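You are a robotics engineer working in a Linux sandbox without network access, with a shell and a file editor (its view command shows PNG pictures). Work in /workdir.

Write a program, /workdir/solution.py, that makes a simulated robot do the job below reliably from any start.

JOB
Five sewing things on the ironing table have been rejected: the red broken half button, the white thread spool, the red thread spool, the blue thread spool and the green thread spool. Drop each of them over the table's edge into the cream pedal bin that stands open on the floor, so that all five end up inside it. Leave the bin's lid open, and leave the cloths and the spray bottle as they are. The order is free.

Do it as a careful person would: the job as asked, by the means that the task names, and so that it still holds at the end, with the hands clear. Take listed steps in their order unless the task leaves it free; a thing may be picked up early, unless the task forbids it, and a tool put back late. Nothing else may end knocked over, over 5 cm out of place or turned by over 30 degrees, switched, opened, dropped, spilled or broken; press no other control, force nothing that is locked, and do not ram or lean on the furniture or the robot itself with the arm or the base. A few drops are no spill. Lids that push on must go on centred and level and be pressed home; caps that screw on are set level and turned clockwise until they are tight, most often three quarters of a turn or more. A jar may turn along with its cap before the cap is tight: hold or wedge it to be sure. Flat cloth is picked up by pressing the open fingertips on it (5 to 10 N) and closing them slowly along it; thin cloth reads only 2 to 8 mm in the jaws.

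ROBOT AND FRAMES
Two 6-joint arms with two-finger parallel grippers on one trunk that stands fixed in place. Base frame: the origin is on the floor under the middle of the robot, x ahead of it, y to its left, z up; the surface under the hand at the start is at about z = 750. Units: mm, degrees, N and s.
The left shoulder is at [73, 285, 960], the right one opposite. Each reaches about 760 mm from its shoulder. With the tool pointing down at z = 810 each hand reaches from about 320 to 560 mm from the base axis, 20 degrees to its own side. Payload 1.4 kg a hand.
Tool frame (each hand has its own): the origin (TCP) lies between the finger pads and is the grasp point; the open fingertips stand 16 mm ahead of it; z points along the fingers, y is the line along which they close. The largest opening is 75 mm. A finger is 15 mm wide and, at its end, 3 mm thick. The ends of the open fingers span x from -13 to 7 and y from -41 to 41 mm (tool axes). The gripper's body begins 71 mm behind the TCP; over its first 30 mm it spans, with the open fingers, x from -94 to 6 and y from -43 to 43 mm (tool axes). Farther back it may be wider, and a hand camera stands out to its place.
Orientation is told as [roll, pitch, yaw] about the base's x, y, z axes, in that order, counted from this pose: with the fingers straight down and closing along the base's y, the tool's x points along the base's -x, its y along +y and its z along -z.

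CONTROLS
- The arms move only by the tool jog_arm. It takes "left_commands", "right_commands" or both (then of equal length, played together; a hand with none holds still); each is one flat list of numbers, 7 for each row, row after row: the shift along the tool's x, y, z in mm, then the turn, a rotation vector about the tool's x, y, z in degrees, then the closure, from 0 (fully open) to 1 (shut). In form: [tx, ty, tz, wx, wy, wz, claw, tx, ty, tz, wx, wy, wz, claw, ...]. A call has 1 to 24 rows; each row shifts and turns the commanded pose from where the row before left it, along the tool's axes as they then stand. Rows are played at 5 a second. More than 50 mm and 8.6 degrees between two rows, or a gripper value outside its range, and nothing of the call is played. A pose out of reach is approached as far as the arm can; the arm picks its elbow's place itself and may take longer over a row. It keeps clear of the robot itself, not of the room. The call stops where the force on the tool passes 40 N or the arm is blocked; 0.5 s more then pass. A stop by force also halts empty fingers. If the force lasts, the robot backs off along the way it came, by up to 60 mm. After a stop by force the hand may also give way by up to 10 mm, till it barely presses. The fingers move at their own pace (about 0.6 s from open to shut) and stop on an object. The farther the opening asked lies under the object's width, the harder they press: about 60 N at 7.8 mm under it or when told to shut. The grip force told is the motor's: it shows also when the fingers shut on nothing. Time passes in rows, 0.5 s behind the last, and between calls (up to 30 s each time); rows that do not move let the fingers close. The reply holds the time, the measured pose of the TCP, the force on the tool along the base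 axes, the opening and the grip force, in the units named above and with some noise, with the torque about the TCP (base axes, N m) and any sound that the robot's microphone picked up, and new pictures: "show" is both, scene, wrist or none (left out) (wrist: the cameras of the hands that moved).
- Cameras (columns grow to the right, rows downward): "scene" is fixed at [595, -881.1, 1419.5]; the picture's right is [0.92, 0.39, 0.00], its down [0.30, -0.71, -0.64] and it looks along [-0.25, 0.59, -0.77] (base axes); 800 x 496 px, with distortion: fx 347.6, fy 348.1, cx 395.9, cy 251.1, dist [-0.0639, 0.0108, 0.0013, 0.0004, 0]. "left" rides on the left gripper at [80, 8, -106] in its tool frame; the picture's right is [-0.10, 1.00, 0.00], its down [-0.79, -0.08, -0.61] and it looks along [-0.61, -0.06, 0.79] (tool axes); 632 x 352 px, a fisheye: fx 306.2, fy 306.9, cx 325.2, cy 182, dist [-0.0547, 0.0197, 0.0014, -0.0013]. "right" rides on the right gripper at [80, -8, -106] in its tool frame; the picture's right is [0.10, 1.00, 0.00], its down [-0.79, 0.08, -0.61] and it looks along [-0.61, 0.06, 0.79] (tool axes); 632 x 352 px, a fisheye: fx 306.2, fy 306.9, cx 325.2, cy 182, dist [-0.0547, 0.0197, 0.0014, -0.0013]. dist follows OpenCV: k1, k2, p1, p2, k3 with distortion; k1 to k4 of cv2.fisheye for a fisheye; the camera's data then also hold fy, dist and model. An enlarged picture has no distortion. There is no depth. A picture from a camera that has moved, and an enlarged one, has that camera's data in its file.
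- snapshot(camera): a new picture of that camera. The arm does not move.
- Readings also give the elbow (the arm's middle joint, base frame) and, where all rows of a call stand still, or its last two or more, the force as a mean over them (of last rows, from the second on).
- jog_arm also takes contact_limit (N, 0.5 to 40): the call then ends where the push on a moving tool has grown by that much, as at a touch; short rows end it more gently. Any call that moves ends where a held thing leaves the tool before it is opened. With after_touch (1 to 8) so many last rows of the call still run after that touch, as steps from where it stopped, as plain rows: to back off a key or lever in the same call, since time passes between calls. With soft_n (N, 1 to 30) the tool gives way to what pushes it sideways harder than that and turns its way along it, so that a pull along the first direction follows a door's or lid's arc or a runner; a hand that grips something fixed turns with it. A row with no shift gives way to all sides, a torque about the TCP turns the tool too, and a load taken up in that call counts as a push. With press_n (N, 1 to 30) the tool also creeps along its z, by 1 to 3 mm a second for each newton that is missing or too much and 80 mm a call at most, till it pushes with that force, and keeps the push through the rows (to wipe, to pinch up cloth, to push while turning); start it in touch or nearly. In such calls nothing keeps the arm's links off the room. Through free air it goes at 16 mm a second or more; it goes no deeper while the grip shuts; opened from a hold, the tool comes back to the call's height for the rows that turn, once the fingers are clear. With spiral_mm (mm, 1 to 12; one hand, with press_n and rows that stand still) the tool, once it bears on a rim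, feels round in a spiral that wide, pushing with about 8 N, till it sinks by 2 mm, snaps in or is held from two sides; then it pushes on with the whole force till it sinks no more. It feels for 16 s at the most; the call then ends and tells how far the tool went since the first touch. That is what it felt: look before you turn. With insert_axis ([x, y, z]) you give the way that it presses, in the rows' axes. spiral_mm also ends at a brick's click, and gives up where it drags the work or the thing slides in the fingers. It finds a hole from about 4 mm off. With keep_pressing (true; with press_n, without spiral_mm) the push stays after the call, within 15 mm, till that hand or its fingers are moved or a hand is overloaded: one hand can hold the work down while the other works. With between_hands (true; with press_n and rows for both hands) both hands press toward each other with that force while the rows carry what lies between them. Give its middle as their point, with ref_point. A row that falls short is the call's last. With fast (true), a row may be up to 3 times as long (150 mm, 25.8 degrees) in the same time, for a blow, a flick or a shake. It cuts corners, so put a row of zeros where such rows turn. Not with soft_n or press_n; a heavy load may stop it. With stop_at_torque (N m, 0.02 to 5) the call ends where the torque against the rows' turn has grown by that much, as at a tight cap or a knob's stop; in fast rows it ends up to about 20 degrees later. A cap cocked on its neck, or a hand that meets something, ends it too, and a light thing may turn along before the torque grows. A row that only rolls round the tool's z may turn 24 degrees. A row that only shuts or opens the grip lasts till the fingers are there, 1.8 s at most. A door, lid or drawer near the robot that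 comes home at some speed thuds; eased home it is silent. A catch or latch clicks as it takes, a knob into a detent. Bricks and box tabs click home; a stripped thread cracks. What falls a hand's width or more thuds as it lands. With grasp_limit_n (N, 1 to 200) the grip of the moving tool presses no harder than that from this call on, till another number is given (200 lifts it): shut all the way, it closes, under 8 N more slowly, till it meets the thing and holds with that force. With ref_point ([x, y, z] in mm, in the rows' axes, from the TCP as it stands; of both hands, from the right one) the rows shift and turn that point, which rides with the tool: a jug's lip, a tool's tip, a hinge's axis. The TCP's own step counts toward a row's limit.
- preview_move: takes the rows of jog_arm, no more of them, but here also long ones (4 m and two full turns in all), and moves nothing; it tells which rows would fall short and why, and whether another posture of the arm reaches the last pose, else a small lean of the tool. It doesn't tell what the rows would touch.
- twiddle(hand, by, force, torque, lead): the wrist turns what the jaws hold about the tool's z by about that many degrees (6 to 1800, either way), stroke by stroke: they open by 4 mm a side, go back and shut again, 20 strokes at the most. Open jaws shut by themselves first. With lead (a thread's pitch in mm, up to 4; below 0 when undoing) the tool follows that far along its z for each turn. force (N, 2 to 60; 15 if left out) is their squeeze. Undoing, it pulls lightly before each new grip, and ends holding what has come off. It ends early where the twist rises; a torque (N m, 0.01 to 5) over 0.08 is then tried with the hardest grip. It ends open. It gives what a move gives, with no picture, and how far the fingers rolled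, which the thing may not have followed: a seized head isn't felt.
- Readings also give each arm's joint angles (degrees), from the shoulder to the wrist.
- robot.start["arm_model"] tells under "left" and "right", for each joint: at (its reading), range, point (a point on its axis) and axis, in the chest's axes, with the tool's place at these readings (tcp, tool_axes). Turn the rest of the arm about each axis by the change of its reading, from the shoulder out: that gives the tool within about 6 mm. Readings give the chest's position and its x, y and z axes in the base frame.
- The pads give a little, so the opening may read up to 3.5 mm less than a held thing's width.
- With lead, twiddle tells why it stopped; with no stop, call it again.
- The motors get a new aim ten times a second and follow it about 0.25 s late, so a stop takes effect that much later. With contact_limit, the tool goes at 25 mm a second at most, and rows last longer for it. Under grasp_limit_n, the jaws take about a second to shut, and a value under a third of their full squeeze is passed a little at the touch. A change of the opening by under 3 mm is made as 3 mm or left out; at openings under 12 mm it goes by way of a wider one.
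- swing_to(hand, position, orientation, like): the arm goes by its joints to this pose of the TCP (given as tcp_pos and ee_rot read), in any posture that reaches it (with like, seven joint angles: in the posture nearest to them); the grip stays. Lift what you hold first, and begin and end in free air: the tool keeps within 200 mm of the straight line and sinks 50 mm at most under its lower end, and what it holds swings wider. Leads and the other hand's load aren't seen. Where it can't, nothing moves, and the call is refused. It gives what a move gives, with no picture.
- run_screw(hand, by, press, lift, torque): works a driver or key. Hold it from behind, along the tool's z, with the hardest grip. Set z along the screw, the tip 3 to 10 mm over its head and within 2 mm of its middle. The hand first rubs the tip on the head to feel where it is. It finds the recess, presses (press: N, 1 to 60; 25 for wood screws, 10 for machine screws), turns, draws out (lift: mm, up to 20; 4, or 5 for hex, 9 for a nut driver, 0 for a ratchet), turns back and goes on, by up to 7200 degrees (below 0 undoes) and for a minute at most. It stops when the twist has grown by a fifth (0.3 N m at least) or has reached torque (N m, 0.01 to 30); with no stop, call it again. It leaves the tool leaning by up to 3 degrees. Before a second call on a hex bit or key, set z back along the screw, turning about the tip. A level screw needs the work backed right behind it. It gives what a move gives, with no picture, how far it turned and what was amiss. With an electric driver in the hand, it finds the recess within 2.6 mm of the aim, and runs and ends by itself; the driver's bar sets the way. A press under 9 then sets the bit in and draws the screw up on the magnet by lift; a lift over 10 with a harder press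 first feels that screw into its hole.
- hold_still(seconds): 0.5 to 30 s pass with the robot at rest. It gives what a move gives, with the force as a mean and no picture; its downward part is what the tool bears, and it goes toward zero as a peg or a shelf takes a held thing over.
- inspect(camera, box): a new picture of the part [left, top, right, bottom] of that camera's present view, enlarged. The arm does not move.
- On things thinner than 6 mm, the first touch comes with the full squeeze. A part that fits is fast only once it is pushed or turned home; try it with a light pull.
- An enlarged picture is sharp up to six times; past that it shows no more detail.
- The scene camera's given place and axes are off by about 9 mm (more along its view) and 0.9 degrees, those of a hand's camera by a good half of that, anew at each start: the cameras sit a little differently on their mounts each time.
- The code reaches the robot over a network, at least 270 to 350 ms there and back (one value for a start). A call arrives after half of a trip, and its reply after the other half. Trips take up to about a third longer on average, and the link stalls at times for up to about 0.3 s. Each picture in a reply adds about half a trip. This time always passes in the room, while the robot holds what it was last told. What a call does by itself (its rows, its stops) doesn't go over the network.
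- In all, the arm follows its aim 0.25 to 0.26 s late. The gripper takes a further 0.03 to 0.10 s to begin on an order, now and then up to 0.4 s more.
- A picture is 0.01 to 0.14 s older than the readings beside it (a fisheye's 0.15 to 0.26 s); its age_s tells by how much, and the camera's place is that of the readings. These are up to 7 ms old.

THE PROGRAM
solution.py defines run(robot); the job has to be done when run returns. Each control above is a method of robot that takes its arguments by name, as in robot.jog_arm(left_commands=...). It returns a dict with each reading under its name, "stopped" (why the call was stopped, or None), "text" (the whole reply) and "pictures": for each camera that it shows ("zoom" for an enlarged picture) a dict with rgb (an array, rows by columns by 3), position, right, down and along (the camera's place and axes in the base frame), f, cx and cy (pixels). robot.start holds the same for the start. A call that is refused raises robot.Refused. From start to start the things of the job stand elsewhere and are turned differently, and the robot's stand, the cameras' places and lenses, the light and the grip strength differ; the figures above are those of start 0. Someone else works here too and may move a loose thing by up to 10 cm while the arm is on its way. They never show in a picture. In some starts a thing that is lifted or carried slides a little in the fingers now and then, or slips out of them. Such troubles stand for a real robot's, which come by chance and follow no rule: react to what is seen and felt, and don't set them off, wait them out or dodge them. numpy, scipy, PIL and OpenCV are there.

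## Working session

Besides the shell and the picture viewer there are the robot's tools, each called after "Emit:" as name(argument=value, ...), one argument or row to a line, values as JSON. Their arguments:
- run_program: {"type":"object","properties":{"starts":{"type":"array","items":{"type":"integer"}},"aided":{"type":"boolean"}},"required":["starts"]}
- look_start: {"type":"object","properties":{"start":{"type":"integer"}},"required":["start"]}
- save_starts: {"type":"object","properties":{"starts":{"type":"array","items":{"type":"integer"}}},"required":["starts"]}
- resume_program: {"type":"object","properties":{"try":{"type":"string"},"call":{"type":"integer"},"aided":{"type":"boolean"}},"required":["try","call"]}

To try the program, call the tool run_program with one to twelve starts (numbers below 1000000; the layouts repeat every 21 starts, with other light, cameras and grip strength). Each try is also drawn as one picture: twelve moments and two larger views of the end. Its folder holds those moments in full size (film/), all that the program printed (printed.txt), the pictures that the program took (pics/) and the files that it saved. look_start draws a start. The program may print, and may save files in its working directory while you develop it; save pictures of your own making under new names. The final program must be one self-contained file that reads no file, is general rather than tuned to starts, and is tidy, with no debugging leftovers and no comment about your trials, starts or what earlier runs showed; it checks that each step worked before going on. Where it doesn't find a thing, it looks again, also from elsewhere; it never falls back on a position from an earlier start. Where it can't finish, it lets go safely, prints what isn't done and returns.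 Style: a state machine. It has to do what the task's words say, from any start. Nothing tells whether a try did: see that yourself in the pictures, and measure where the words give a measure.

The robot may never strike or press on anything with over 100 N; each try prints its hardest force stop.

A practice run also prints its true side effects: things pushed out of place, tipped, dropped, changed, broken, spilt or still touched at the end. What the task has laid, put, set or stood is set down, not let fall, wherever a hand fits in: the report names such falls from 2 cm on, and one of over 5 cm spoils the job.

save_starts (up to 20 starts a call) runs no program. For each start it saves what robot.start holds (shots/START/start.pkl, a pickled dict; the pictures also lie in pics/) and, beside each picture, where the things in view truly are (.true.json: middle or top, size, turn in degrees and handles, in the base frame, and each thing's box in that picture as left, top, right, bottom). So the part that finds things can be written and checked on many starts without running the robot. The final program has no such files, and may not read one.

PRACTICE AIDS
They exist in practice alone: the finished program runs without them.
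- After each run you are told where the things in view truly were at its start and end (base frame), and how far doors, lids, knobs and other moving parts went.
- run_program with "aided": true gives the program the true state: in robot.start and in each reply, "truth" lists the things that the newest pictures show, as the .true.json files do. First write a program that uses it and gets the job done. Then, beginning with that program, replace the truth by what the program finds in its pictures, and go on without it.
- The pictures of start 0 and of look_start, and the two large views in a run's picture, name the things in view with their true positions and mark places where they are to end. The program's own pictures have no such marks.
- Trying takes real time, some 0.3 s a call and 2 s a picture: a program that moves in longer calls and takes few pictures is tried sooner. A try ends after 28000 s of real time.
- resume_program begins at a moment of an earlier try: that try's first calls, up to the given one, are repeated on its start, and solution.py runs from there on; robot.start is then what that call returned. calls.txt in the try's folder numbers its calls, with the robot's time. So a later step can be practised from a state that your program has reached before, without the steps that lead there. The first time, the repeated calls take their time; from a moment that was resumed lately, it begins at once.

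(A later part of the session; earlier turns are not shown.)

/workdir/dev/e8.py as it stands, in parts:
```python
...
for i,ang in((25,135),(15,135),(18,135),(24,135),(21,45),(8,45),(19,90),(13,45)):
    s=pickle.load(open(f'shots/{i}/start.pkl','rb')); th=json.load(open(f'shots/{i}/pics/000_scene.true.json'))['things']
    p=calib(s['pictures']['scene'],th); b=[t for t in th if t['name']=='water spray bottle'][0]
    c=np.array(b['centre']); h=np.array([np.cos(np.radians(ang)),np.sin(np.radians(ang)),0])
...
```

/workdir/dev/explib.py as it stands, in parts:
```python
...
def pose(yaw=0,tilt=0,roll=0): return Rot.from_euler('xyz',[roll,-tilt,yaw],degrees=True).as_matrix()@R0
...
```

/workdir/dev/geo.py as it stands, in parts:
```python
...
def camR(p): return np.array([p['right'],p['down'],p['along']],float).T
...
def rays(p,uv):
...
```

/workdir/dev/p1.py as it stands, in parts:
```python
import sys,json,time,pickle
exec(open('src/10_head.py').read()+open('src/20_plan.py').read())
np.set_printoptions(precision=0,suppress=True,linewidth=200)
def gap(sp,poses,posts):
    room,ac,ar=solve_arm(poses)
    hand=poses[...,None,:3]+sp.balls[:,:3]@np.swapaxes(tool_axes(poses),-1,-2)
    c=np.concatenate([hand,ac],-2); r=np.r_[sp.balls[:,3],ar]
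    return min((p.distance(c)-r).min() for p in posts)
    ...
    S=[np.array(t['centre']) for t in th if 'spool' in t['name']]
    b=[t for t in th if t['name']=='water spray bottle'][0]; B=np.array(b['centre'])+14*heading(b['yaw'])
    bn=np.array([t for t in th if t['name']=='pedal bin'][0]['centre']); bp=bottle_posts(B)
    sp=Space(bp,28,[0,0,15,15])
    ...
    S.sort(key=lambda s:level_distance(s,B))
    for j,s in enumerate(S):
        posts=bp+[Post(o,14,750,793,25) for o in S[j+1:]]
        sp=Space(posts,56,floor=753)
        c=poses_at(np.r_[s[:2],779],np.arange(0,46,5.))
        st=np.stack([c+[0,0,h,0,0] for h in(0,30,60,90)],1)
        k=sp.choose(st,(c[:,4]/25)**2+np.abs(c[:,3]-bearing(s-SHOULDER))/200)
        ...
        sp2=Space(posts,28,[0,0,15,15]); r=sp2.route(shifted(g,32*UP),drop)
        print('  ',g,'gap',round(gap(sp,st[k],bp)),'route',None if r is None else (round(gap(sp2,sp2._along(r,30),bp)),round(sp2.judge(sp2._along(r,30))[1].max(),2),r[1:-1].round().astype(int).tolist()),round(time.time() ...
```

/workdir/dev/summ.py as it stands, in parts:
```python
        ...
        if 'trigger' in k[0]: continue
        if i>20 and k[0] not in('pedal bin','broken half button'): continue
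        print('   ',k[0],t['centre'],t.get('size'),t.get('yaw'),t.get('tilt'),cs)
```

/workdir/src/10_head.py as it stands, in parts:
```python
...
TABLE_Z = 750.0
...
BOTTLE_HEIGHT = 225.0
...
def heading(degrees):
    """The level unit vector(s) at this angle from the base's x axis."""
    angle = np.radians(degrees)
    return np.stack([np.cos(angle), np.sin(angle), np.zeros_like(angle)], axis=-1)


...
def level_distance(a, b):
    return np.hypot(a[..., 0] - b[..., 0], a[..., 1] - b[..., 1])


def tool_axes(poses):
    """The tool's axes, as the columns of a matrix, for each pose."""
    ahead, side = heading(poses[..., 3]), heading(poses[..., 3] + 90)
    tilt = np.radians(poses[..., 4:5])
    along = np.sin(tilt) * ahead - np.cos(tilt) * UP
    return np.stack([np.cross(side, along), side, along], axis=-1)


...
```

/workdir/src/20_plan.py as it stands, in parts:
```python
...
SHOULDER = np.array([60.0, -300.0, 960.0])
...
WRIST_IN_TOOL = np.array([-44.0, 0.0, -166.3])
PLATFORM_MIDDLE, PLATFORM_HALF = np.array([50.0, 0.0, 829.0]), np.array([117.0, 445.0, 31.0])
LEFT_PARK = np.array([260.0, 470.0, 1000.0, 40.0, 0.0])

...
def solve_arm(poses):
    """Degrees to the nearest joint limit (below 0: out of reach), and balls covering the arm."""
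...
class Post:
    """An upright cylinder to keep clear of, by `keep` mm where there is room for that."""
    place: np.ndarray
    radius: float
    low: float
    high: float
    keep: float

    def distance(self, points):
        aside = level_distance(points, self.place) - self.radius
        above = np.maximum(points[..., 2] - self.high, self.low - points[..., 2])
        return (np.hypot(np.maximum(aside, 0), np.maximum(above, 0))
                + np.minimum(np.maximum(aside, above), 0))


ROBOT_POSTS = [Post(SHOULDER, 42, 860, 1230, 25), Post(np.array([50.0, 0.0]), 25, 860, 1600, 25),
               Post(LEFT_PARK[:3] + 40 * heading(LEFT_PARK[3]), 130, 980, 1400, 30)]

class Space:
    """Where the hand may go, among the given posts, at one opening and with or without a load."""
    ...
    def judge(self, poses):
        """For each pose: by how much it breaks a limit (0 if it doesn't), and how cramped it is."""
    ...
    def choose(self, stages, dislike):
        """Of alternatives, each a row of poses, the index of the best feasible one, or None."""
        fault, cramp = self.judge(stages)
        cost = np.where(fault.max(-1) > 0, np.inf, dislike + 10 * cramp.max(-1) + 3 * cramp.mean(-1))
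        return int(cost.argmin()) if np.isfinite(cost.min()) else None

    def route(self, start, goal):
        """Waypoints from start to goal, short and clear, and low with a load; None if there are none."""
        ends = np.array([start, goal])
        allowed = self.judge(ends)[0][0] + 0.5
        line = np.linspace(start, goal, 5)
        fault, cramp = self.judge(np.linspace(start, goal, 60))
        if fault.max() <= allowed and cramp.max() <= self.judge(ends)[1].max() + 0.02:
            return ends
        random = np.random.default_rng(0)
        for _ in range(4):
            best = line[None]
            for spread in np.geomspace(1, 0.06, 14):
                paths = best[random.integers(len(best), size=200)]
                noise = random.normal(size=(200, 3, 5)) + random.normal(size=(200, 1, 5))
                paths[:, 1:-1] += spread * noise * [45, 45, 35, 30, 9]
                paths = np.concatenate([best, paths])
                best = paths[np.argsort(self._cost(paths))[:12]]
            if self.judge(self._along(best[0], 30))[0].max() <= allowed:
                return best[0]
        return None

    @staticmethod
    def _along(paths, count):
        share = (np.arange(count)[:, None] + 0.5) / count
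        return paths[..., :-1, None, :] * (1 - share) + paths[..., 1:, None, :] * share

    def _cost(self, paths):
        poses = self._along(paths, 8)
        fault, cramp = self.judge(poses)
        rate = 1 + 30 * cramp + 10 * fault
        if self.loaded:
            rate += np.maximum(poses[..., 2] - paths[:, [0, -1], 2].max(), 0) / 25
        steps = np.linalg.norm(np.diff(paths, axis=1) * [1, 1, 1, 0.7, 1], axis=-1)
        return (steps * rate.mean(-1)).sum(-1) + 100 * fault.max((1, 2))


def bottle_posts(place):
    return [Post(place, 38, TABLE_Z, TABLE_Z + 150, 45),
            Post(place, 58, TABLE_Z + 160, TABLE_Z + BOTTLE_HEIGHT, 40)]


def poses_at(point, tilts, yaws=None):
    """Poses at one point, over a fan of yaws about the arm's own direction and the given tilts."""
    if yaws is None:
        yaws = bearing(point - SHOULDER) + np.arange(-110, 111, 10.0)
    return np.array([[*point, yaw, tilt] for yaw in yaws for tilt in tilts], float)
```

View /workdir/view/a.png

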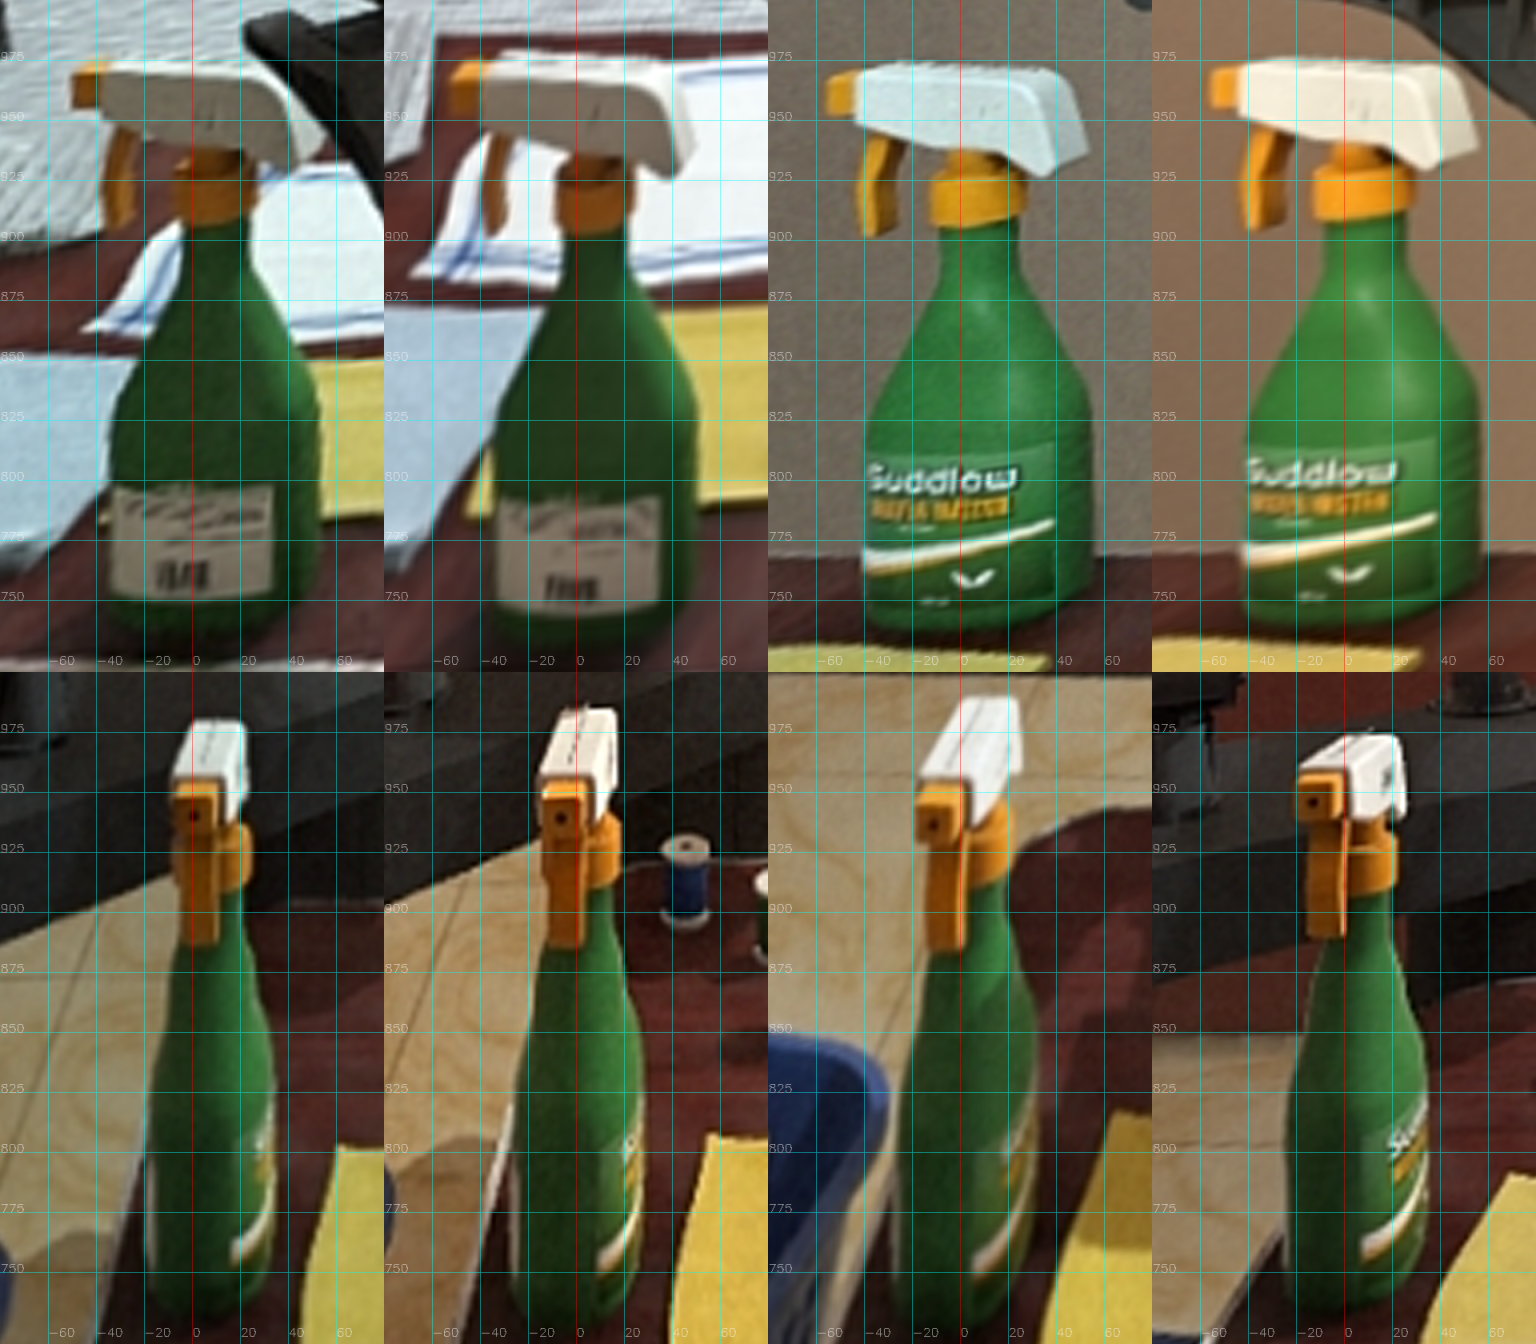

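View /workdir/view/b.png

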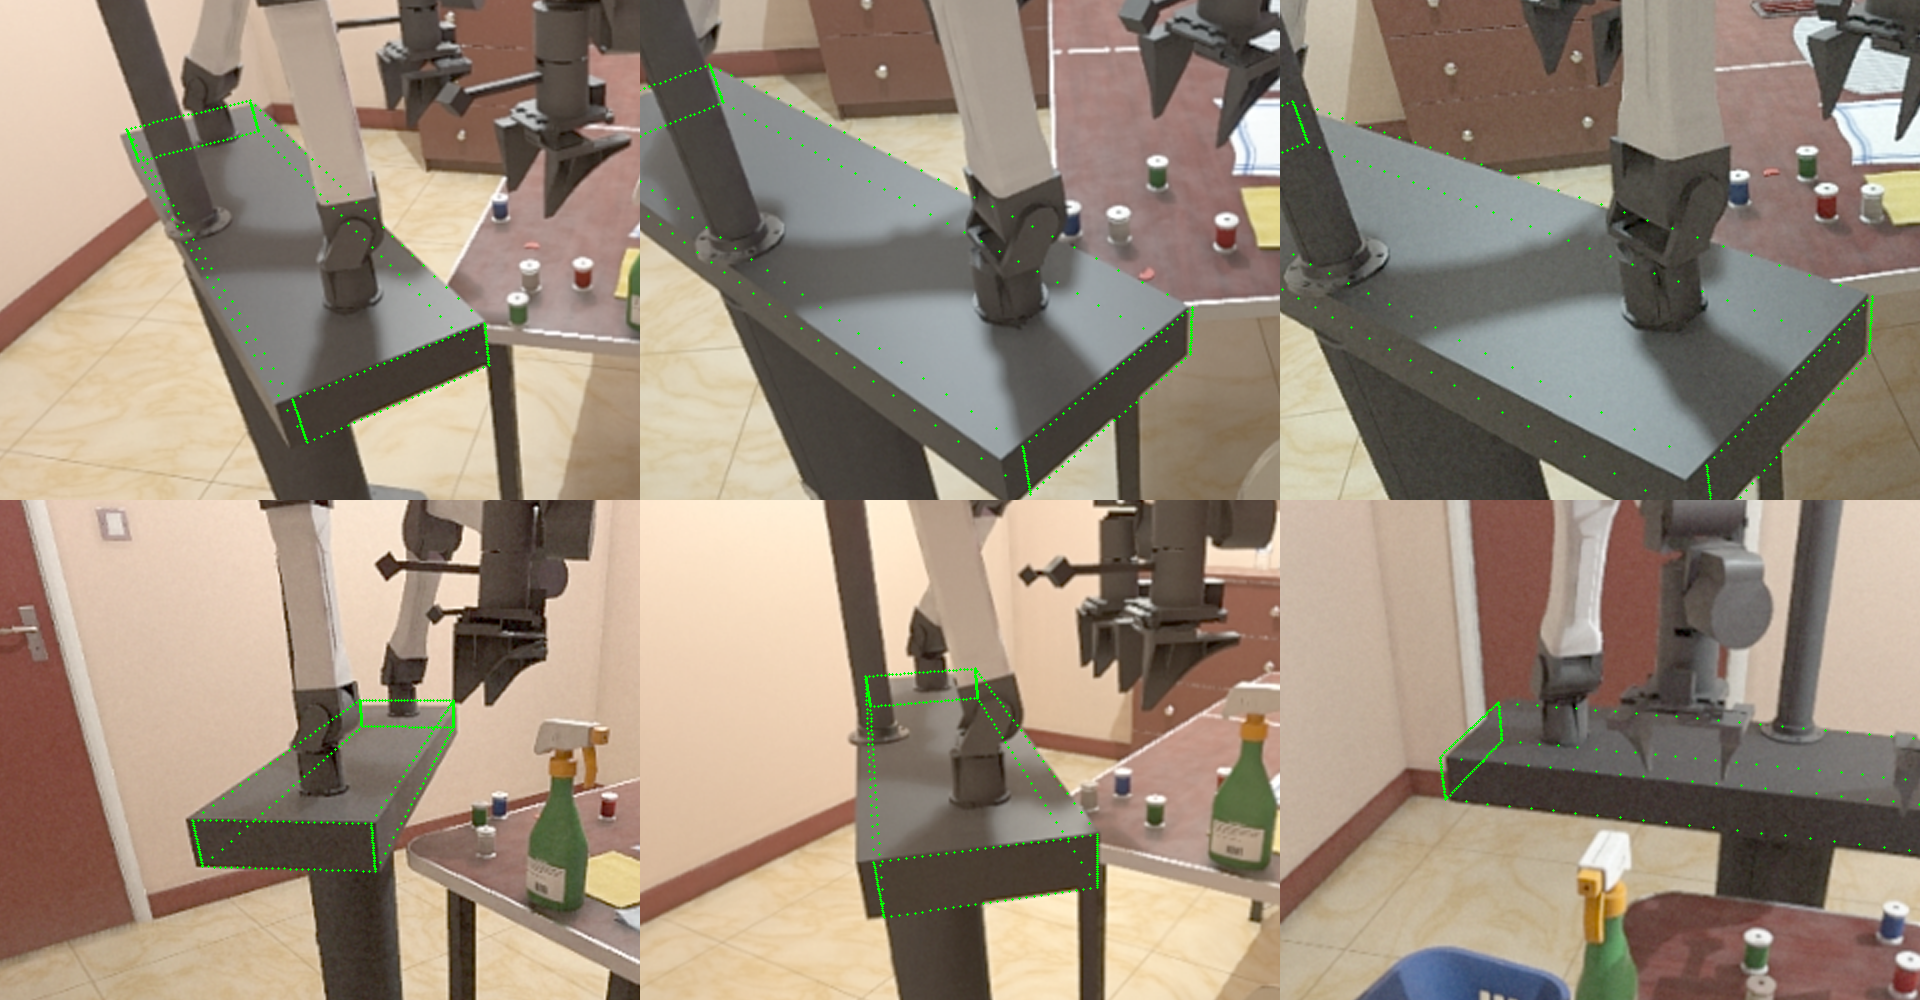

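```bash
cd /workdir; python3 - <<'E'
s=open('src/20_plan.py').read()
s=s.replace("np.array([50.0, 0.0, 829.0]), np.array([117.0, 445.0, 31.0])","np.array([40.0, 0.0, 830.0]), np.array([120.0, 440.0, 30.0])")
s=s.replace('''    """An upright cylinder to keep clear of, by `keep` mm where there is room for that."""
    place: np.ndarray
    radius: float
    low: float
    high: float
    keep: float

    def distance(self, points):
        aside = level_distance(points, self.place) - self.radius
''','''    """An upright cylinder, drawn out by `stretch` to both sides, to be given `keep` mm of room."""
    place: np.ndarray
    radius: float
    low: float
    high: float
    keep: float
    stretch: float = 0.0
    turn: float = 0.0

    def distance(self, points):
        dx, dy = points[..., 0] - float(self.place[0]), points[..., 1] - float(self.place[1])
        cos, sin = heading(self.turn)[:2].tolist()
        lengthwise = np.maximum(np.abs(dx * cos + dy * sin) - self.stretch, 0)
        aside = np.hypot(lengthwise, dy * cos - dx * sin) - self.radius
''')
s=s.replace("Post(np.array([50.0, 0.0]), 25","Post(np.array([-25.0, 0.0]), 25")
a=s.index("def bottle_posts"); b=s.index("def poses_at")
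s=s[:a]+'''def bottle_posts(place, turn):
    """The spray bottle's body, shoulders, neck and head; its nozzle points along `turn`."""
    head = place + 8 * heading(turn)
    return [Post(place, 26, TABLE_Z, TABLE_Z + 90, 42, 18, turn),
            Post(place, 22, TABLE_Z + 90, TABLE_Z + 122, 42, 11, turn),
            Post(place, 18, TABLE_Z + 122, TABLE_Z + 185, 42),
            Post(head, 14, TABLE_Z + 165, TABLE_Z + BOTTLE_HEIGHT, 42, 37, turn)]


'''+s[b:]
open('src/20_plan.py','w').write(s)
s=open('dev/p1.py').read()
s=s.replace("14*heading","6*heading").replace("bottle_posts(B)","bottle_posts(B,b['yaw']+180)").replace("Space(posts,56","Space(posts,50").replace("np.arange(0,46,5.)","np.arange(-30,51,5.)")
s=s.replace("st=np.stack([c+[0,0,h,0,0] for h in(0,30,60,90)],1)","ax=np.c_[tool_axes(c)[...,2],np.zeros((len(c),2))]; st=np.stack([c-h*ax for h in(0,25,50,75)]+[c+[0,0,30,0,0]],1)")
s=s.replace("for j,s in enumerate(S):","for j,s in enumerate(S[:2] if i!=11 else S):")
s=s.replace("'gap',round(gap(sp,st[k],bp)),","'gap',round(gap(sp,st[k],bp)),round(sp.judge(st[k])[1].max(),2),").replace("round(sp2.judge(sp2._along(r,30))[1].max(),2)","round(float(sp2.judge(sp2._along(r,30))[1].max()),2)")
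open('dev/p1.py','w').write(s)
E
python3 dev/p1.py
```

```text
== 0 drop [ 293. -581.  810.  -50.  -15.] gap 134
   [ 414. -182.  779.   18.    0.] gap 137 0.0 route (29, 0.09, [[272, -264, 818, -3, -8], [207, -330, 921, 19, -18], [200, -396, 904, -30, -11]]) 0.7
   [291. -81. 779.  43.   0.] gap 238 0.0 route (25, 0.2, [[201, -357, 921, -38, -16], [189, -572, 836, 12, -25], [226, -578, 800, 0, -28]]) 0.6
== 1 drop [ 230. -646.  810.  -64.  -15.] gap 219
   [ 381. -296.  779.    1.    0.] gap 52 0.0 route (30, 0.09, [[331, -282, 807, 26, -16], [286, -418, 880, 82, 10], [213, -545, 802, -19, -3]]) 0.7
   [ 488. -113.  779.   24.    5.] gap 213 0.0 route (24, 0.18, [[407, -217, 815, -8, 8], [279, -242, 803, 74, -5], [175, -515, 798, -3, 1]]) 0.6
== 2 drop [ 281. -623.  810.  -56.  -15.] gap 166
   [ 390. -308.  779.   -1.    0.] gap 39 0.0 route (30, 0.16, [[317, -327, 831, 33, -10], [289, -377, 875, 80, 27], [243, -558, 801, -22, 14]]) 0.7
   [ 267. -330.  779.   32.    0.] gap 60 0.02 route (32, 0.06, [[275, -334, 859, 38, -1], [247, -415, 886, -17, 2], [252, -533, 800, -35, 3]]) 0.6
== 3 drop [ 296. -477.  810.  -37.  -15.] gap 97
   [ 318. -197.  779.   22.    0.] gap 55 0.0 route (23, 0.21, [[308, -206, 805, 77, 18], [252, -233, 871, 68, -5], [191, -321, 925, -21, -19]]) 0.7
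   [ 467. -114.  779.   25.    0.] gap 121 0.0 route (40, 0.0, [[488, -195, 814, 108, -6], [513, -319, 799, 69, 4], [489, -447, 801, 47, -6]]) 0.7
== 4 drop [ 368. -523.  810.  -36.  -15.] gap 75
   [ 449. -289.  779.  -88.   30.] gap 31 0.16 route (28, 0.12, [[325, -274, 795, -79, 45], [283, -458, 801, -62, 12], [376, -534, 803, -80, -1]]) 0.7
   [ 421. -240.  779.    9.    0.] gap 74 0.0 route (39, 0.01, [[265, -276, 800, 21, -18], [238, -293, 803, 14, -5], [232, -432, 799, 3, 5]]) 0.7
== 5 drop [ 281. -614.  810.  -55.  -15.] gap 171
   [ 296. -276.  779.    6.    0.] gap 44 0.0 route (22, 0.24, [[216, -308, 908, 5, -13], [205, -402, 884, -76, -11], [200, -480, 811, -13, -23]]) 0.7
   [ 426. -229.  779.   11.    0.] gap 100 0.0 route (19, 0.29, [[288, -257, 802, -13, -5], [242, -300, 891, 21, -6], [217, -355, 893, -57, -13]]) 0.7
== 6 drop [ 282. -612.  810.  -55.  -15.] gap 156
   [ 438. -289.  779.    2.    0.] gap 66 0.0 route (22, 0.26, [[295, -317, 800, 50, 18], [254, -340, 801, 65, -17], [237, -483, 797, 50, 30]]) 0.7
   [ 576. -145.  779.   17.   20.] gap 175 0.0 route (27, 0.13, [[325, -256, 811, -13, -9], [220, -372, 804, 60, -15], [198, -457, 802, 12, 3]]) 0.7
== 7 drop [ 277. -669.  810. -110.  -15.] gap 131
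   [ 327. -391.  779.  -79.   50.] gap 31 0.15 route (27, 0.17, [[285, -373, 874, -100, 44], [265, -451, 870, -133, 4], [178, -589, 803, -133, -1]]) 0.7
   [ 317. -337.  779.    2.   10.] gap 49 0.02 route (33, 0.05, [[215, -371, 910, -10, -11], [207, -481, 855, -35, 4], [269, -503, 813, -61, -29]]) 0.7
== 8 drop [ 296. -607.  810.  -52.  -15.] gap 158
   [ 346. -232.  779.   13.    0.] gap 83 0.0 route (24, 0.21, [[223, -280, 925, -42, -16], [226, -489, 808, -104, -14], [180, -481, 820, -131, -7]]) 0.8
   [ 293. -194.  779.   24.    0.] gap 134 0.0 route (25, 0.17, [[270, -230, 890, -15, -1], [202, -355, 920, -63, -24], [228, -423, 797, -51, -6]]) 0.7
== 9 drop [ 260. -590.  810.  -55.  -15.] gap 112
   [ 276. -393.  779.   87.  -15.] gap 14 0.88 route (22, 0.48, [[170, -355, 938, 14, -26], [194, -548, 853, -148, 13], [208, -566, 825, -91, 8]]) 0.8
   [ 421. -203.  779.   15.    0.] gap 153 0.0 route (40, 0.0, [[452, -387, 810, -47, -7], [485, -486, 806, -94, -3], [387, -599, 810, -148, -16]]) 0.7
== 10 drop [ 278. -585.  810.  -53.  -15.] gap 145
   [ 283. -255.  779.   11.    0.] gap 73 0.0 route (26, 0.14, [[222, -296, 851, 1, -22], [221, -303, 910, 14, -13], [183, -384, 915, -53, -19]]) 0.7
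   [ 263. -126.  779.   61.   10.] gap 181 0.02 route (25, 0.16, [[219, -210, 800, 1, -16], [220, -302, 925, -22, -14], [219, -365, 874, -86, -18]]) 0.7
== 11 drop [ 277. -539.  810.  -48.  -15.] gap 104
   [ 337. -282.  779.   34.    5.] gap 39 0.0 route (29, 0.11, [[210, -334, 911, 15, -15], [199, -423, 907, -41, -10], [235, -460, 869, -36, -23]]) 0.7
   [ 265. -293.  779.   12.   -5.] gap 41 0.0 route (28, 0.12, [[207, -344, 919, 26, -18], [201, -400, 896, -28, -9], [235, -491, 821, -70, -29]]) 0.7
   [ 375. -189.  779.   19.    0.] gap 130 0.0 route (24, 0.24, [[223, -285, 906, -20, -13], [217, -425, 886, -93, -11], [214, -482, 850, -16, -26]]) 0.6
   [ 221. -230.  779.   23.   -5.] gap 130 0.01 route (29, 0.09, [[232, -251, 833, 18, -12], [208, -338, 921, -9, -14], [197, -435, 872, -49, -15]]) 0.6
== 12 drop [ 233. -643.  810.  -63.  -15.] gap 172
   [ 351. -295.  779.    1.    0.] gap 55 0.0 route (41, 0.05, [[477, -381, 799, -23, 12], [497, -525, 844, -69, 20], [435, -597, 801, -155, -1]]) 0.7
   [ 374. -139.  779.   27.    0.] gap 202 0.0 route (37, 0.01, [[454, -257, 805, -82, -32], [471, -447, 824, -76, -14], [468, -581, 801, -137, -10]]) 0.6
== 13 drop [ 310. -554.  810.  -45.  -15.] gap 146
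   [ 430. -218.  779.  -28.    0.] gap 54 0.0 route (20, 0.28, [[255, -290, 893, 25, -4], [254, -423, 826, -89, 2], [291, -478, 826, -20, -21]]) 0.7
   [ 351. -181.  779.   22.    0.] gap 106 0.0 route (22, 0.24, [[194, -346, 798, 36, -10], [200, -475, 809, -43, -1], [217, -504, 819, -7, 19]]) 0.6
== 14 drop [ 312. -588.  810.  -49.  -15.] gap 68
   [ 339. -389.  779.   52.   -5.] gap 19 0.43 route (22, 0.22, [[294, -342, 803, 39, 11], [279, -325, 862, 89, -17], [199, -469, 887, -29, 2]]) 0.7
   [ 331. -274.  779.    5.    0.] gap 113 0.0 route (31, 0.08, [[237, -359, 898, -44, -6], [200, -491, 829, -116, -6], [183, -494, 815, -137, -9]]) 0.6
== 15 drop [ 283. -642.  810.  -87.  -15.] gap 171
   [ 388. -322.  779.   36.   -5.] gap 41 0.0 route (29, 0.14, [[291, -325, 798, 5, -3], [245, -286, 810, 53, -18], [214, -514, 800, 67, -3]]) 0.7
   [ 316. -210.  779.  -11.    0.] gap 125 0.0 route (41, 0.03, [[294, -228, 799, -34, 18], [231, -277, 804, -82, -17], [243, -553, 800, -81, -3]]) 0.6
== 16 drop [ 270. -569.  810.  -52.  -15.] gap 183
   [ 366. -219.  779.   55.    0.] gap 61 0.0 route (30, 0.08, [[279, -234, 810, 72, 2], [249, -329, 895, -16, -4], [206, -499, 815, -33, -3]]) 0.7
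   [ 485. -172.  779.   17.    0.] gap 112 0.0 route (24, 0.18, [[351, -263, 812, 39, 13], [263, -304, 879, 45, -5], [235, -420, 880, -23, -1]]) 0.6
== 17 drop [ 300. -585.  810.  -50.  -15.] gap 135
   [ 402. -244.  779.    9.    0.] gap 78 0.0 route (26, 0.15, [[319, -247, 845, -47, 12], [197, -257, 928, -25, -24], [264, -461, 904, -115, -6]]) 0.7
   [ 315. -126.  779.   34.    0.] gap 199 0.0 route (28, 0.12, [[206, -330, 918, -32, -16], [207, -522, 838, -34, -2], [225, -539, 814, -36, -8]]) 0.6
== 18 drop [ 285. -561.  810.  -49.  -15.] gap 119
   [ 310. -206.  779.  -49.   -5.] gap 60 0.0 route (24, 0.18, [[246, -230, 821, 32, -3], [274, -282, 855, 66, -6], [184, -396, 924, -7, -18]]) 0.7
   [ 327. -143.  779.   30.    0.] gap 179 0.0 route (29, 0.1, [[284, -195, 809, 60, 6], [249, -256, 880, 43, -13], [190, -373, 925, -23, -16]]) 0.6
== 19 drop [ 583. -255.  810. -105.  -15.] gap 51
   [465.  18. 779.  38.  15.] gap 72 0.0 route (40, 0.0, [[423, -70, 800, 26, 32], [395, -195, 808, -7, 24], [479, -253, 806, -58, -5]]) 0.7
   [383.   6. 779.  43.   0.] gap 116 0.0 route (41, 0.0, [[382, -34, 803, 53, 5], [376, -186, 805, -18, 22], [414, -218, 807, -59, -20]]) 0.6
== 20 drop [ 281. -619.  810.  -55.  -15.] gap 175
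   [ 328. -226.  779.   15.    0.] gap 92 0.0 route (23, 0.21, [[232, -310, 897, 24, -10], [210, -355, 899, -43, -12], [197, -495, 808, -36, -15]]) 0.7
   [ 346. -132.  779.   30.    0.] gap 187 0.0 route (26, 0.15, [[218, -309, 917, -29, -14], [218, -435, 850, -111, -20], [233, -560, 804, -29, -25]]) 0.7
```

```bash
cd /workdir; cat > src/10_head.py <<'E'
"""Drop four thread spools and a broken half button from the ironing table into the pedal bin.

The right hand does the job, guided by its own camera. Lengths are in mm and angles in degrees,
in the base frame. A pose is [x, y, z, roll, pitch, yaw], as the robot reads it.
"""
from dataclasses import dataclass

import cv2
import numpy as np
from scipy import ndimage, optimize
from scipy.spatial.transform import Rotation

TABLE_Z = 750.0
SPOOL_RADIUS, SPOOL_HEIGHT = 14.0, 43.0
BUTTON_RADIUS, BUTTON_HEIGHT = 11.0, 3.0
BOTTLE_HEIGHT = 225.0
BIN_RADIUS, BIN_HEIGHT = 125.0, 345.0

FULL_OPENING = 75.0
TIP_AHEAD = 15.0
UP = np.array([0.0, 0.0, 1.0])
FINGERS_DOWN = np.diag([-1.0, 1.0, -1.0])


def heading(degrees):
    """The level unit vector(s) at this angle from the base's x axis."""
    angle = np.radians(degrees)
    return np.stack([np.cos(angle), np.sin(angle), np.zeros_like(angle)], axis=-1)


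def bearing(vector):
    return np.degrees(np.arctan2(vector[..., 1], vector[..., 0]))


def wrap(degrees, period=360.0):
    return (degrees + period / 2) % period - period / 2


def level_distance(a, b):
    return np.hypot(a[..., 0] - b[..., 0], a[..., 1] - b[..., 1])


def grid(*values):
    """Every combination of the given values, one to a row."""
    return np.stack(np.meshgrid(*values, indexing="ij"), -1).reshape(-1, len(values)).astype(float)


def tool_axes(poses):
    """The tool's axes, as the columns of a matrix, for each pose."""
    turns = Rotation.from_euler("xyz", poses[..., 3:].reshape(-1, 3), degrees=True)
    return turns.as_matrix().reshape(*poses.shape[:-1], 3, 3) @ FINGERS_DOWN


def shifted(poses, shift):
    moved = np.array(poses, float)
    moved[..., :3] += shift
    return moved


def backed_off(poses, distance):
    return shifted(poses, -distance * tool_axes(poses)[..., 2])


E
python3 - <<'E'
s=open('/workdir/src/20_plan.py').read()
s=s.replace("LEFT_PARK = np.array([260.0, 470.0, 1000.0, 40.0, 0.0])","LEFT_PARK = np.array([240.0, 470.0, 990.0, 0.0, 0.0, 40.0])").replace("LEFT_PARK[3]","LEFT_PARK[5]")
a=s.index("    def route("); b=s.index("def bottle_posts")
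s=s[:a]+'''    def route(self, start, goal):
        """Waypoints from start to goal: short, clear, and low with a load. None if there are none."""
        ends = np.array([start, goal])
        end_fault, end_cramp = self.judge(ends)
        allowed = end_fault[0] + 0.5
        fault, cramp = self.judge(np.linspace(start, goal, 60))
        if fault.max() <= allowed and cramp.max() <= end_cramp.max() + 0.02:
            return ends
        random = np.random.default_rng(0)
        found = []
        for side in (0, 1, -1, 2):
            first = np.linspace(start, goal, 5)
            first[1:-1, :3] += 90 * side * heading(bearing(first[1:-1, :3] - SHOULDER))
            path = self._improve(first, random)
            if self.judge(self._along(path, 30))[0].max() <= allowed:
                found.append(path)
        return min(found, key=lambda path: self._cost(path[None], 30)[0], default=None)

    def _improve(self, path, random):
        """Breed the path's inner waypoints: keep the cheapest, vary them less and less."""
        best = path[None]
        for spread in np.geomspace(0.8, 0.08, 28):
            paths = best[random.integers(len(best), size=70)]
            noise = random.normal(size=(70, 3, 6)) + random.normal(size=(70, 1, 6))
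            noise *= random.random((70, 1, 6)) < 0.5
            paths[:, 1:-1] += spread * noise * [45, 45, 35, 9, 9, 25]
            paths = np.concatenate([best, paths])
            best = paths[np.argsort(self._cost(paths, 8))[:5]]
        return best[0]

    @staticmethod
    def _along(paths, count):
        share = (np.arange(count)[:, None] + 0.5) / count
        return paths[..., :-1, None, :] * (1 - share) + paths[..., 1:, None, :] * share

    def _cost(self, paths, count):
        poses = self._along(paths, count)
        fault, cramp = self.judge(poses)
        rate = 1 + 40 * cramp + 10 * fault
        if self.loaded:
            rate += np.maximum(poses[..., 2] - paths[:, [0, -1], 2].max(), 0) / 40
        steps = np.linalg.norm(np.diff(paths, axis=1) * [1, 1, 1, 2.5, 2.5, 1], axis=-1)
        return (steps * rate.mean(-1)).sum(-1) + 1500 * cramp.max((1, 2)) + 100 * fault.max((1, 2))


'''+s[b:]
a=s.index("def poses_at")
s=s[:a]+'''def poses_at(point, rolls, pitches, yaws=None):
    """Poses at one point; unless they are given, the yaws fan out round the arm's own direction."""
    if yaws is None:
        yaws = bearing(point - SHOULDER) + np.arange(-110, 111, 10)
    return grid(*point[:, None], rolls, pitches, yaws)


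'''
open('/workdir/src/20_plan.py','w').write(s)
E
cat > dev/p1.py <<'E'
import sys,json,time,pickle
exec(open('src/10_head.py').read()+open('src/20_plan.py').read())
np.set_printoptions(precision=0,suppress=True,linewidth=200)
def gap(sp,poses,posts):
    room,ac,ar=solve_arm(poses)
    hand=poses[...,None,:3]+sp.balls[:,:3]@np.swapaxes(tool_axes(poses),-1,-2)
    c=np.concatenate([hand,ac],-2); r=np.r_[sp.balls[:,3],ar]
    return min((p.distance(c)-r).min() for p in posts)
for i in (0,1,3,4,5,7,9,11,13,14,15,19):
    th=json.load(open(f'shots/{i}/pics/000_scene.true.json'))['things']
    S=[np.array(t['centre']) for t in th if 'spool' in t['name']]
    b=[t for t in th if t['name']=='water spray bottle'][0]; B=np.array(b['centre'])+6*heading(b['yaw'])
    bn=np.array([t for t in th if t['name']=='pedal bin'][0]['centre']); bp=bottle_posts(B,b['yaw']+180)
    sp=Space(bp,28,[0,0,15,15])
    c=poses_at(np.r_[bn[:2],810],[0],np.arange(-30,21,5.)); k=sp.choose(c[:,None],np.abs(c[:,4]-15)/20+np.abs(c[:,5]-bearing(bn-SHOULDER))/200); drop=c[k]
    print('==',i,'drop',drop,'gap',round(gap(sp,drop[None],bp)))
    S.sort(key=lambda s:level_distance(s,B))
    for j,s in enumerate(S[:2]):
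        posts=bp+[Post(o,14,750,793,25) for o in S[j+1:]]
        sp=Space(posts,50,floor=753)
        c=poses_at(np.r_[s[:2],779],np.arange(-21,22,7),np.arange(-50,31,5.))
        st=np.stack([backed_off(c,h) for h in(0,25,50,75)]+[shifted(c,30*UP)],1)
        k=sp.choose(st,(c[:,4]/30)**2+(c[:,3]/12)**2+np.abs(c[:,5]-bearing(s-SHOULDER))/200)
        if k is None: print('   none',s); continue
        g=c[k]; t=time.time()
        sp2=Space(posts,28,[0,0,15,15]); r=sp2.route(shifted(g,32*UP),drop)
        print('  ',g,'gap',round(gap(sp,st[k],bp)),round(sp.judge(st[k])[1].max(),2),'route',None if r is None else (round(gap(sp2,sp2._along(r,30),bp)),round(float(sp2.judge(sp2._along(r,30))[1].max()),2),r[1:-1].round().astype(int).tolist()),round(time.time()-t,1))
E
python3 dev/p1.py
cat > dev/e9.py <<'E'
import sys; sys.path.insert(0,'dev')
from geo import *
np.set_printoptions(precision=0,suppress=True)
def hit(i,uv,z):
    p=pickle.load(open(f'shots/{i}/start.pkl','rb'))['pictures']['scene']; d=rays(p,uv)@camR(p).T; return p['position']+d*((z-p['position'][2])/d[:,2])[:,None]
print('wardrobe floor corners',hit(0,[(580,448)],0),hit(2,[((1072-640)/.8,228/.8),((1133-640)/.8,318/.8)],0),hit(3,[((1762-1280)/.8,268/.8),((1822-1280)/.8,365/.8)],0))
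print('table',hit(0,[(347,205),(415,342),(575,357),(665,112),(365,185)],750))
E
python3 dev/e9.py
```

```text
== 0 drop [ 293. -581.  810.    0.   15.  -50.] gap 134
   [ 414. -182.  779.    0.    0.   18.] gap 137 0.0 route (41, 0.0, [[514, -330, 800, 2, 0, -67], [510, -444, 812, -2, 7, -98], [444, -558, 802, -3, 17, -131]]) 2.4
   [291. -81. 779.   0.   0.  43.] gap 238 0.0 route (41, 0.0, [[480, -285, 801, 1, -3, 88], [511, -399, 809, 5, 6, 68], [490, -507, 810, -1, 2, 33]]) 2.3
== 1 drop [ 230. -646.  810.    0.   15.  -64.] gap 219
   [ 381. -296.  779.    0.    0.    1.] gap 52 0.0 route (42, 0.0, [[254, -265, 799, -10, 6, -14], [225, -264, 805, 0, 15, -67], [218, -291, 801, 5, 16, -66]]) 2.5
   [ 488. -113.  779.    0.   -5.   24.] gap 213 0.0 route (34, 0.04, [[374, -260, 813, 15, 11, 55], [222, -420, 801, 8, 11, 84], [183, -599, 800, -7, -3, 20]]) 2.5
== 3 drop [ 296. -477.  810.    0.   15.  -37.] gap 97
   [ 318. -197.  779.    0.    0.   22.] gap 55 0.0 route (40, 0.0, [[507, -188, 806, -1, 2, 36], [520, -302, 803, 5, 2, 76], [464, -436, 802, 13, -6, 2]]) 2.5
   [ 467. -114.  779.    0.    0.   25.] gap 121 0.0 route (41, 0.0, [[476, -199, 800, 1, -4, 91], [506, -391, 807, 5, 1, 77], [488, -454, 799, -1, 2, 58]]) 2.5
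== 4 drop [ 368. -523.  810.    0.   15.  -36.] gap 75
   [ 449. -289.  779.  -14.    5.  -18.] gap 33 0.06 route (39, 0.01, [[367, -316, 819, -12, 7, 24], [271, -305, 799, -6, -2, 43], [215, -359, 799, 9, 1, -16]]) 2.6
   [ 421. -240.  779.    0.    0.    9.] gap 74 0.0 route (40, 0.0, [[288, -309, 802, -10, -16, -44], [242, -344, 801, -8, -6, -51], [229, -381, 807, -10, -2, -45]]) 2.4
== 5 drop [ 281. -614.  810.    0.   15.  -55.] gap 171
   [ 296. -276.  779.    0.    0.    6.] gap 44 0.0 route (40, 0.0, [[457, -308, 811, -11, 2, -9], [523, -439, 806, -7, -14, -89], [428, -566, 804, -7, 4, -132]]) 2.5
   [ 426. -229.  779.    0.    0.   11.] gap 100 0.0 route (42, 0.0, [[506, -282, 801, -1, 1, 84], [524, -475, 806, -11, 8, 66], [505, -505, 809, -9, 2, 44]]) 2.4
== 7 drop [ 277. -669.  810.    0.   15. -110.] gap 131
   [ 327. -391.  779.   -7.  -45.  -69.] gap 33 0.11 route (28, 0.14, [[288, -349, 842, -3, -48, -85], [255, -417, 893, -8, -19, -114], [218, -567, 809, 5, -4, -89]]) 2.6
   [ 317. -337.  779.    0.  -10.    2.] gap 49 0.02 route (40, 0.0, [[501, -403, 807, -11, -10, -29], [518, -553, 811, 5, -14, -104], [421, -634, 808, 1, 8, -134]]) 2.5
== 9 drop [ 260. -590.  810.    0.   15.  -55.] gap 112
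   [ 276. -393.  779.   -7.   30.   87.] gap 13 0.62 route (24, 0.29, [[177, -357, 924, -6, 27, 16], [159, -405, 939, 8, 17, -25], [177, -455, 904, 12, 12, -28]]) 2.7
   [ 421. -203.  779.    0.    0.   15.] gap 153 0.0 route (42, 0.0, [[500, -333, 809, 6, 2, 50], [495, -440, 802, 7, 2, 51], [424, -546, 804, 14, -3, 31]]) 2.4
== 11 drop [ 277. -539.  810.    0.   15.  -48.] gap 104
   [ 337. -282.  779.    0.   -5.   34.] gap 39 0.0 route (41, 0.0, [[503, -309, 799, -8, -11, -57], [522, -543, 812, 4, 5, -122], [443, -592, 831, 8, 6, -99]]) 2.5
   [ 265. -293.  779.    0.    5.   12.] gap 41 0.0 route (41, 0.0, [[392, -292, 804, -15, 9, -7], [536, -384, 801, 1, -4, -81], [457, -597, 811, 2, 8, -122]]) 2.4
== 13 drop [ 310. -554.  810.    0.   15.  -45.] gap 146
   [ 430. -218.  779.    0.    0.  -28.] gap 54 0.0 route (41, 0.0, [[545, -298, 810, 5, -1, -68], [559, -464, 811, 7, 4, -106], [419, -553, 810, -4, -5, -143]]) 2.4
   [ 351. -181.  779.    0.    0.   22.] gap 106 0.0 route (39, 0.01, [[493, -223, 814, 10, 12, 114], [551, -434, 804, -4, -12, 53], [508, -520, 807, -10, -5, 46]]) 2.3
== 14 drop [ 312. -588.  810.    0.   15.  -49.] gap 68
   [ 339. -389.  779.   -7.   -5.   72.] gap 26 0.21 route (31, 0.09, [[227, -370, 908, 15, 0, 19], [202, -429, 875, 13, 1, -26], [226, -482, 802, 7, 9, -37]]) 2.5
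   [ 331. -274.  779.    0.    0.    5.] gap 113 0.0 route (41, 0.0, [[547, -331, 808, 1, -11, 13], [576, -435, 807, -2, -22, 56], [464, -605, 806, 5, -15, 0]]) 2.4
== 15 drop [ 283. -642.  810.    0.   15.  -87.] gap 171
   [ 388. -322.  779.    0.    5.   36.] gap 41 0.0 route (41, 0.0, [[482, -318, 806, 4, 0, -8], [567, -475, 813, 6, -16, -63], [503, -657, 803, 18, -18, -134]]) 2.6
   [ 316. -210.  779.    0.    0.  -11.] gap 125 0.0 route (41, 0.05, [[222, -279, 798, -4, 14, -87], [246, -466, 798, -4, 11, -79], [241, -557, 804, -4, 11, -89]]) 2.4
== 19 drop [ 583. -255.  810.    0.   15. -105.] gap 51
   [465.  18. 779.   0. -15.  38.] gap 72 0.0 route (39, 0.0, [[391, -133, 807, -7, -18, 28], [407, -193, 805, 4, -21, 7], [513, -253, 808, 5, 4, -52]]) 2.5
   [383.   6. 779.   0.   0.  43.] gap 116 0.0 route (42, 0.0, [[369, -52, 802, 15, 0, -45], [384, -108, 801, 17, 5, -58], [504, -239, 810, 2, 17, -89]]) 2.4
wardrobe floor corners [[1134. -406.    0.]] [[1199. -411.    0.]
 [ 950. -980.    0.]] [[1172. -289.    0.]
 [1011. -805.    0.]]
table [[ 190. -269.  750.]
 [ 512. -580.  750.]
 [ 825. -487.  750.]
 [1098.  713.  750.]
 [ 199. -171.  750.]]
```

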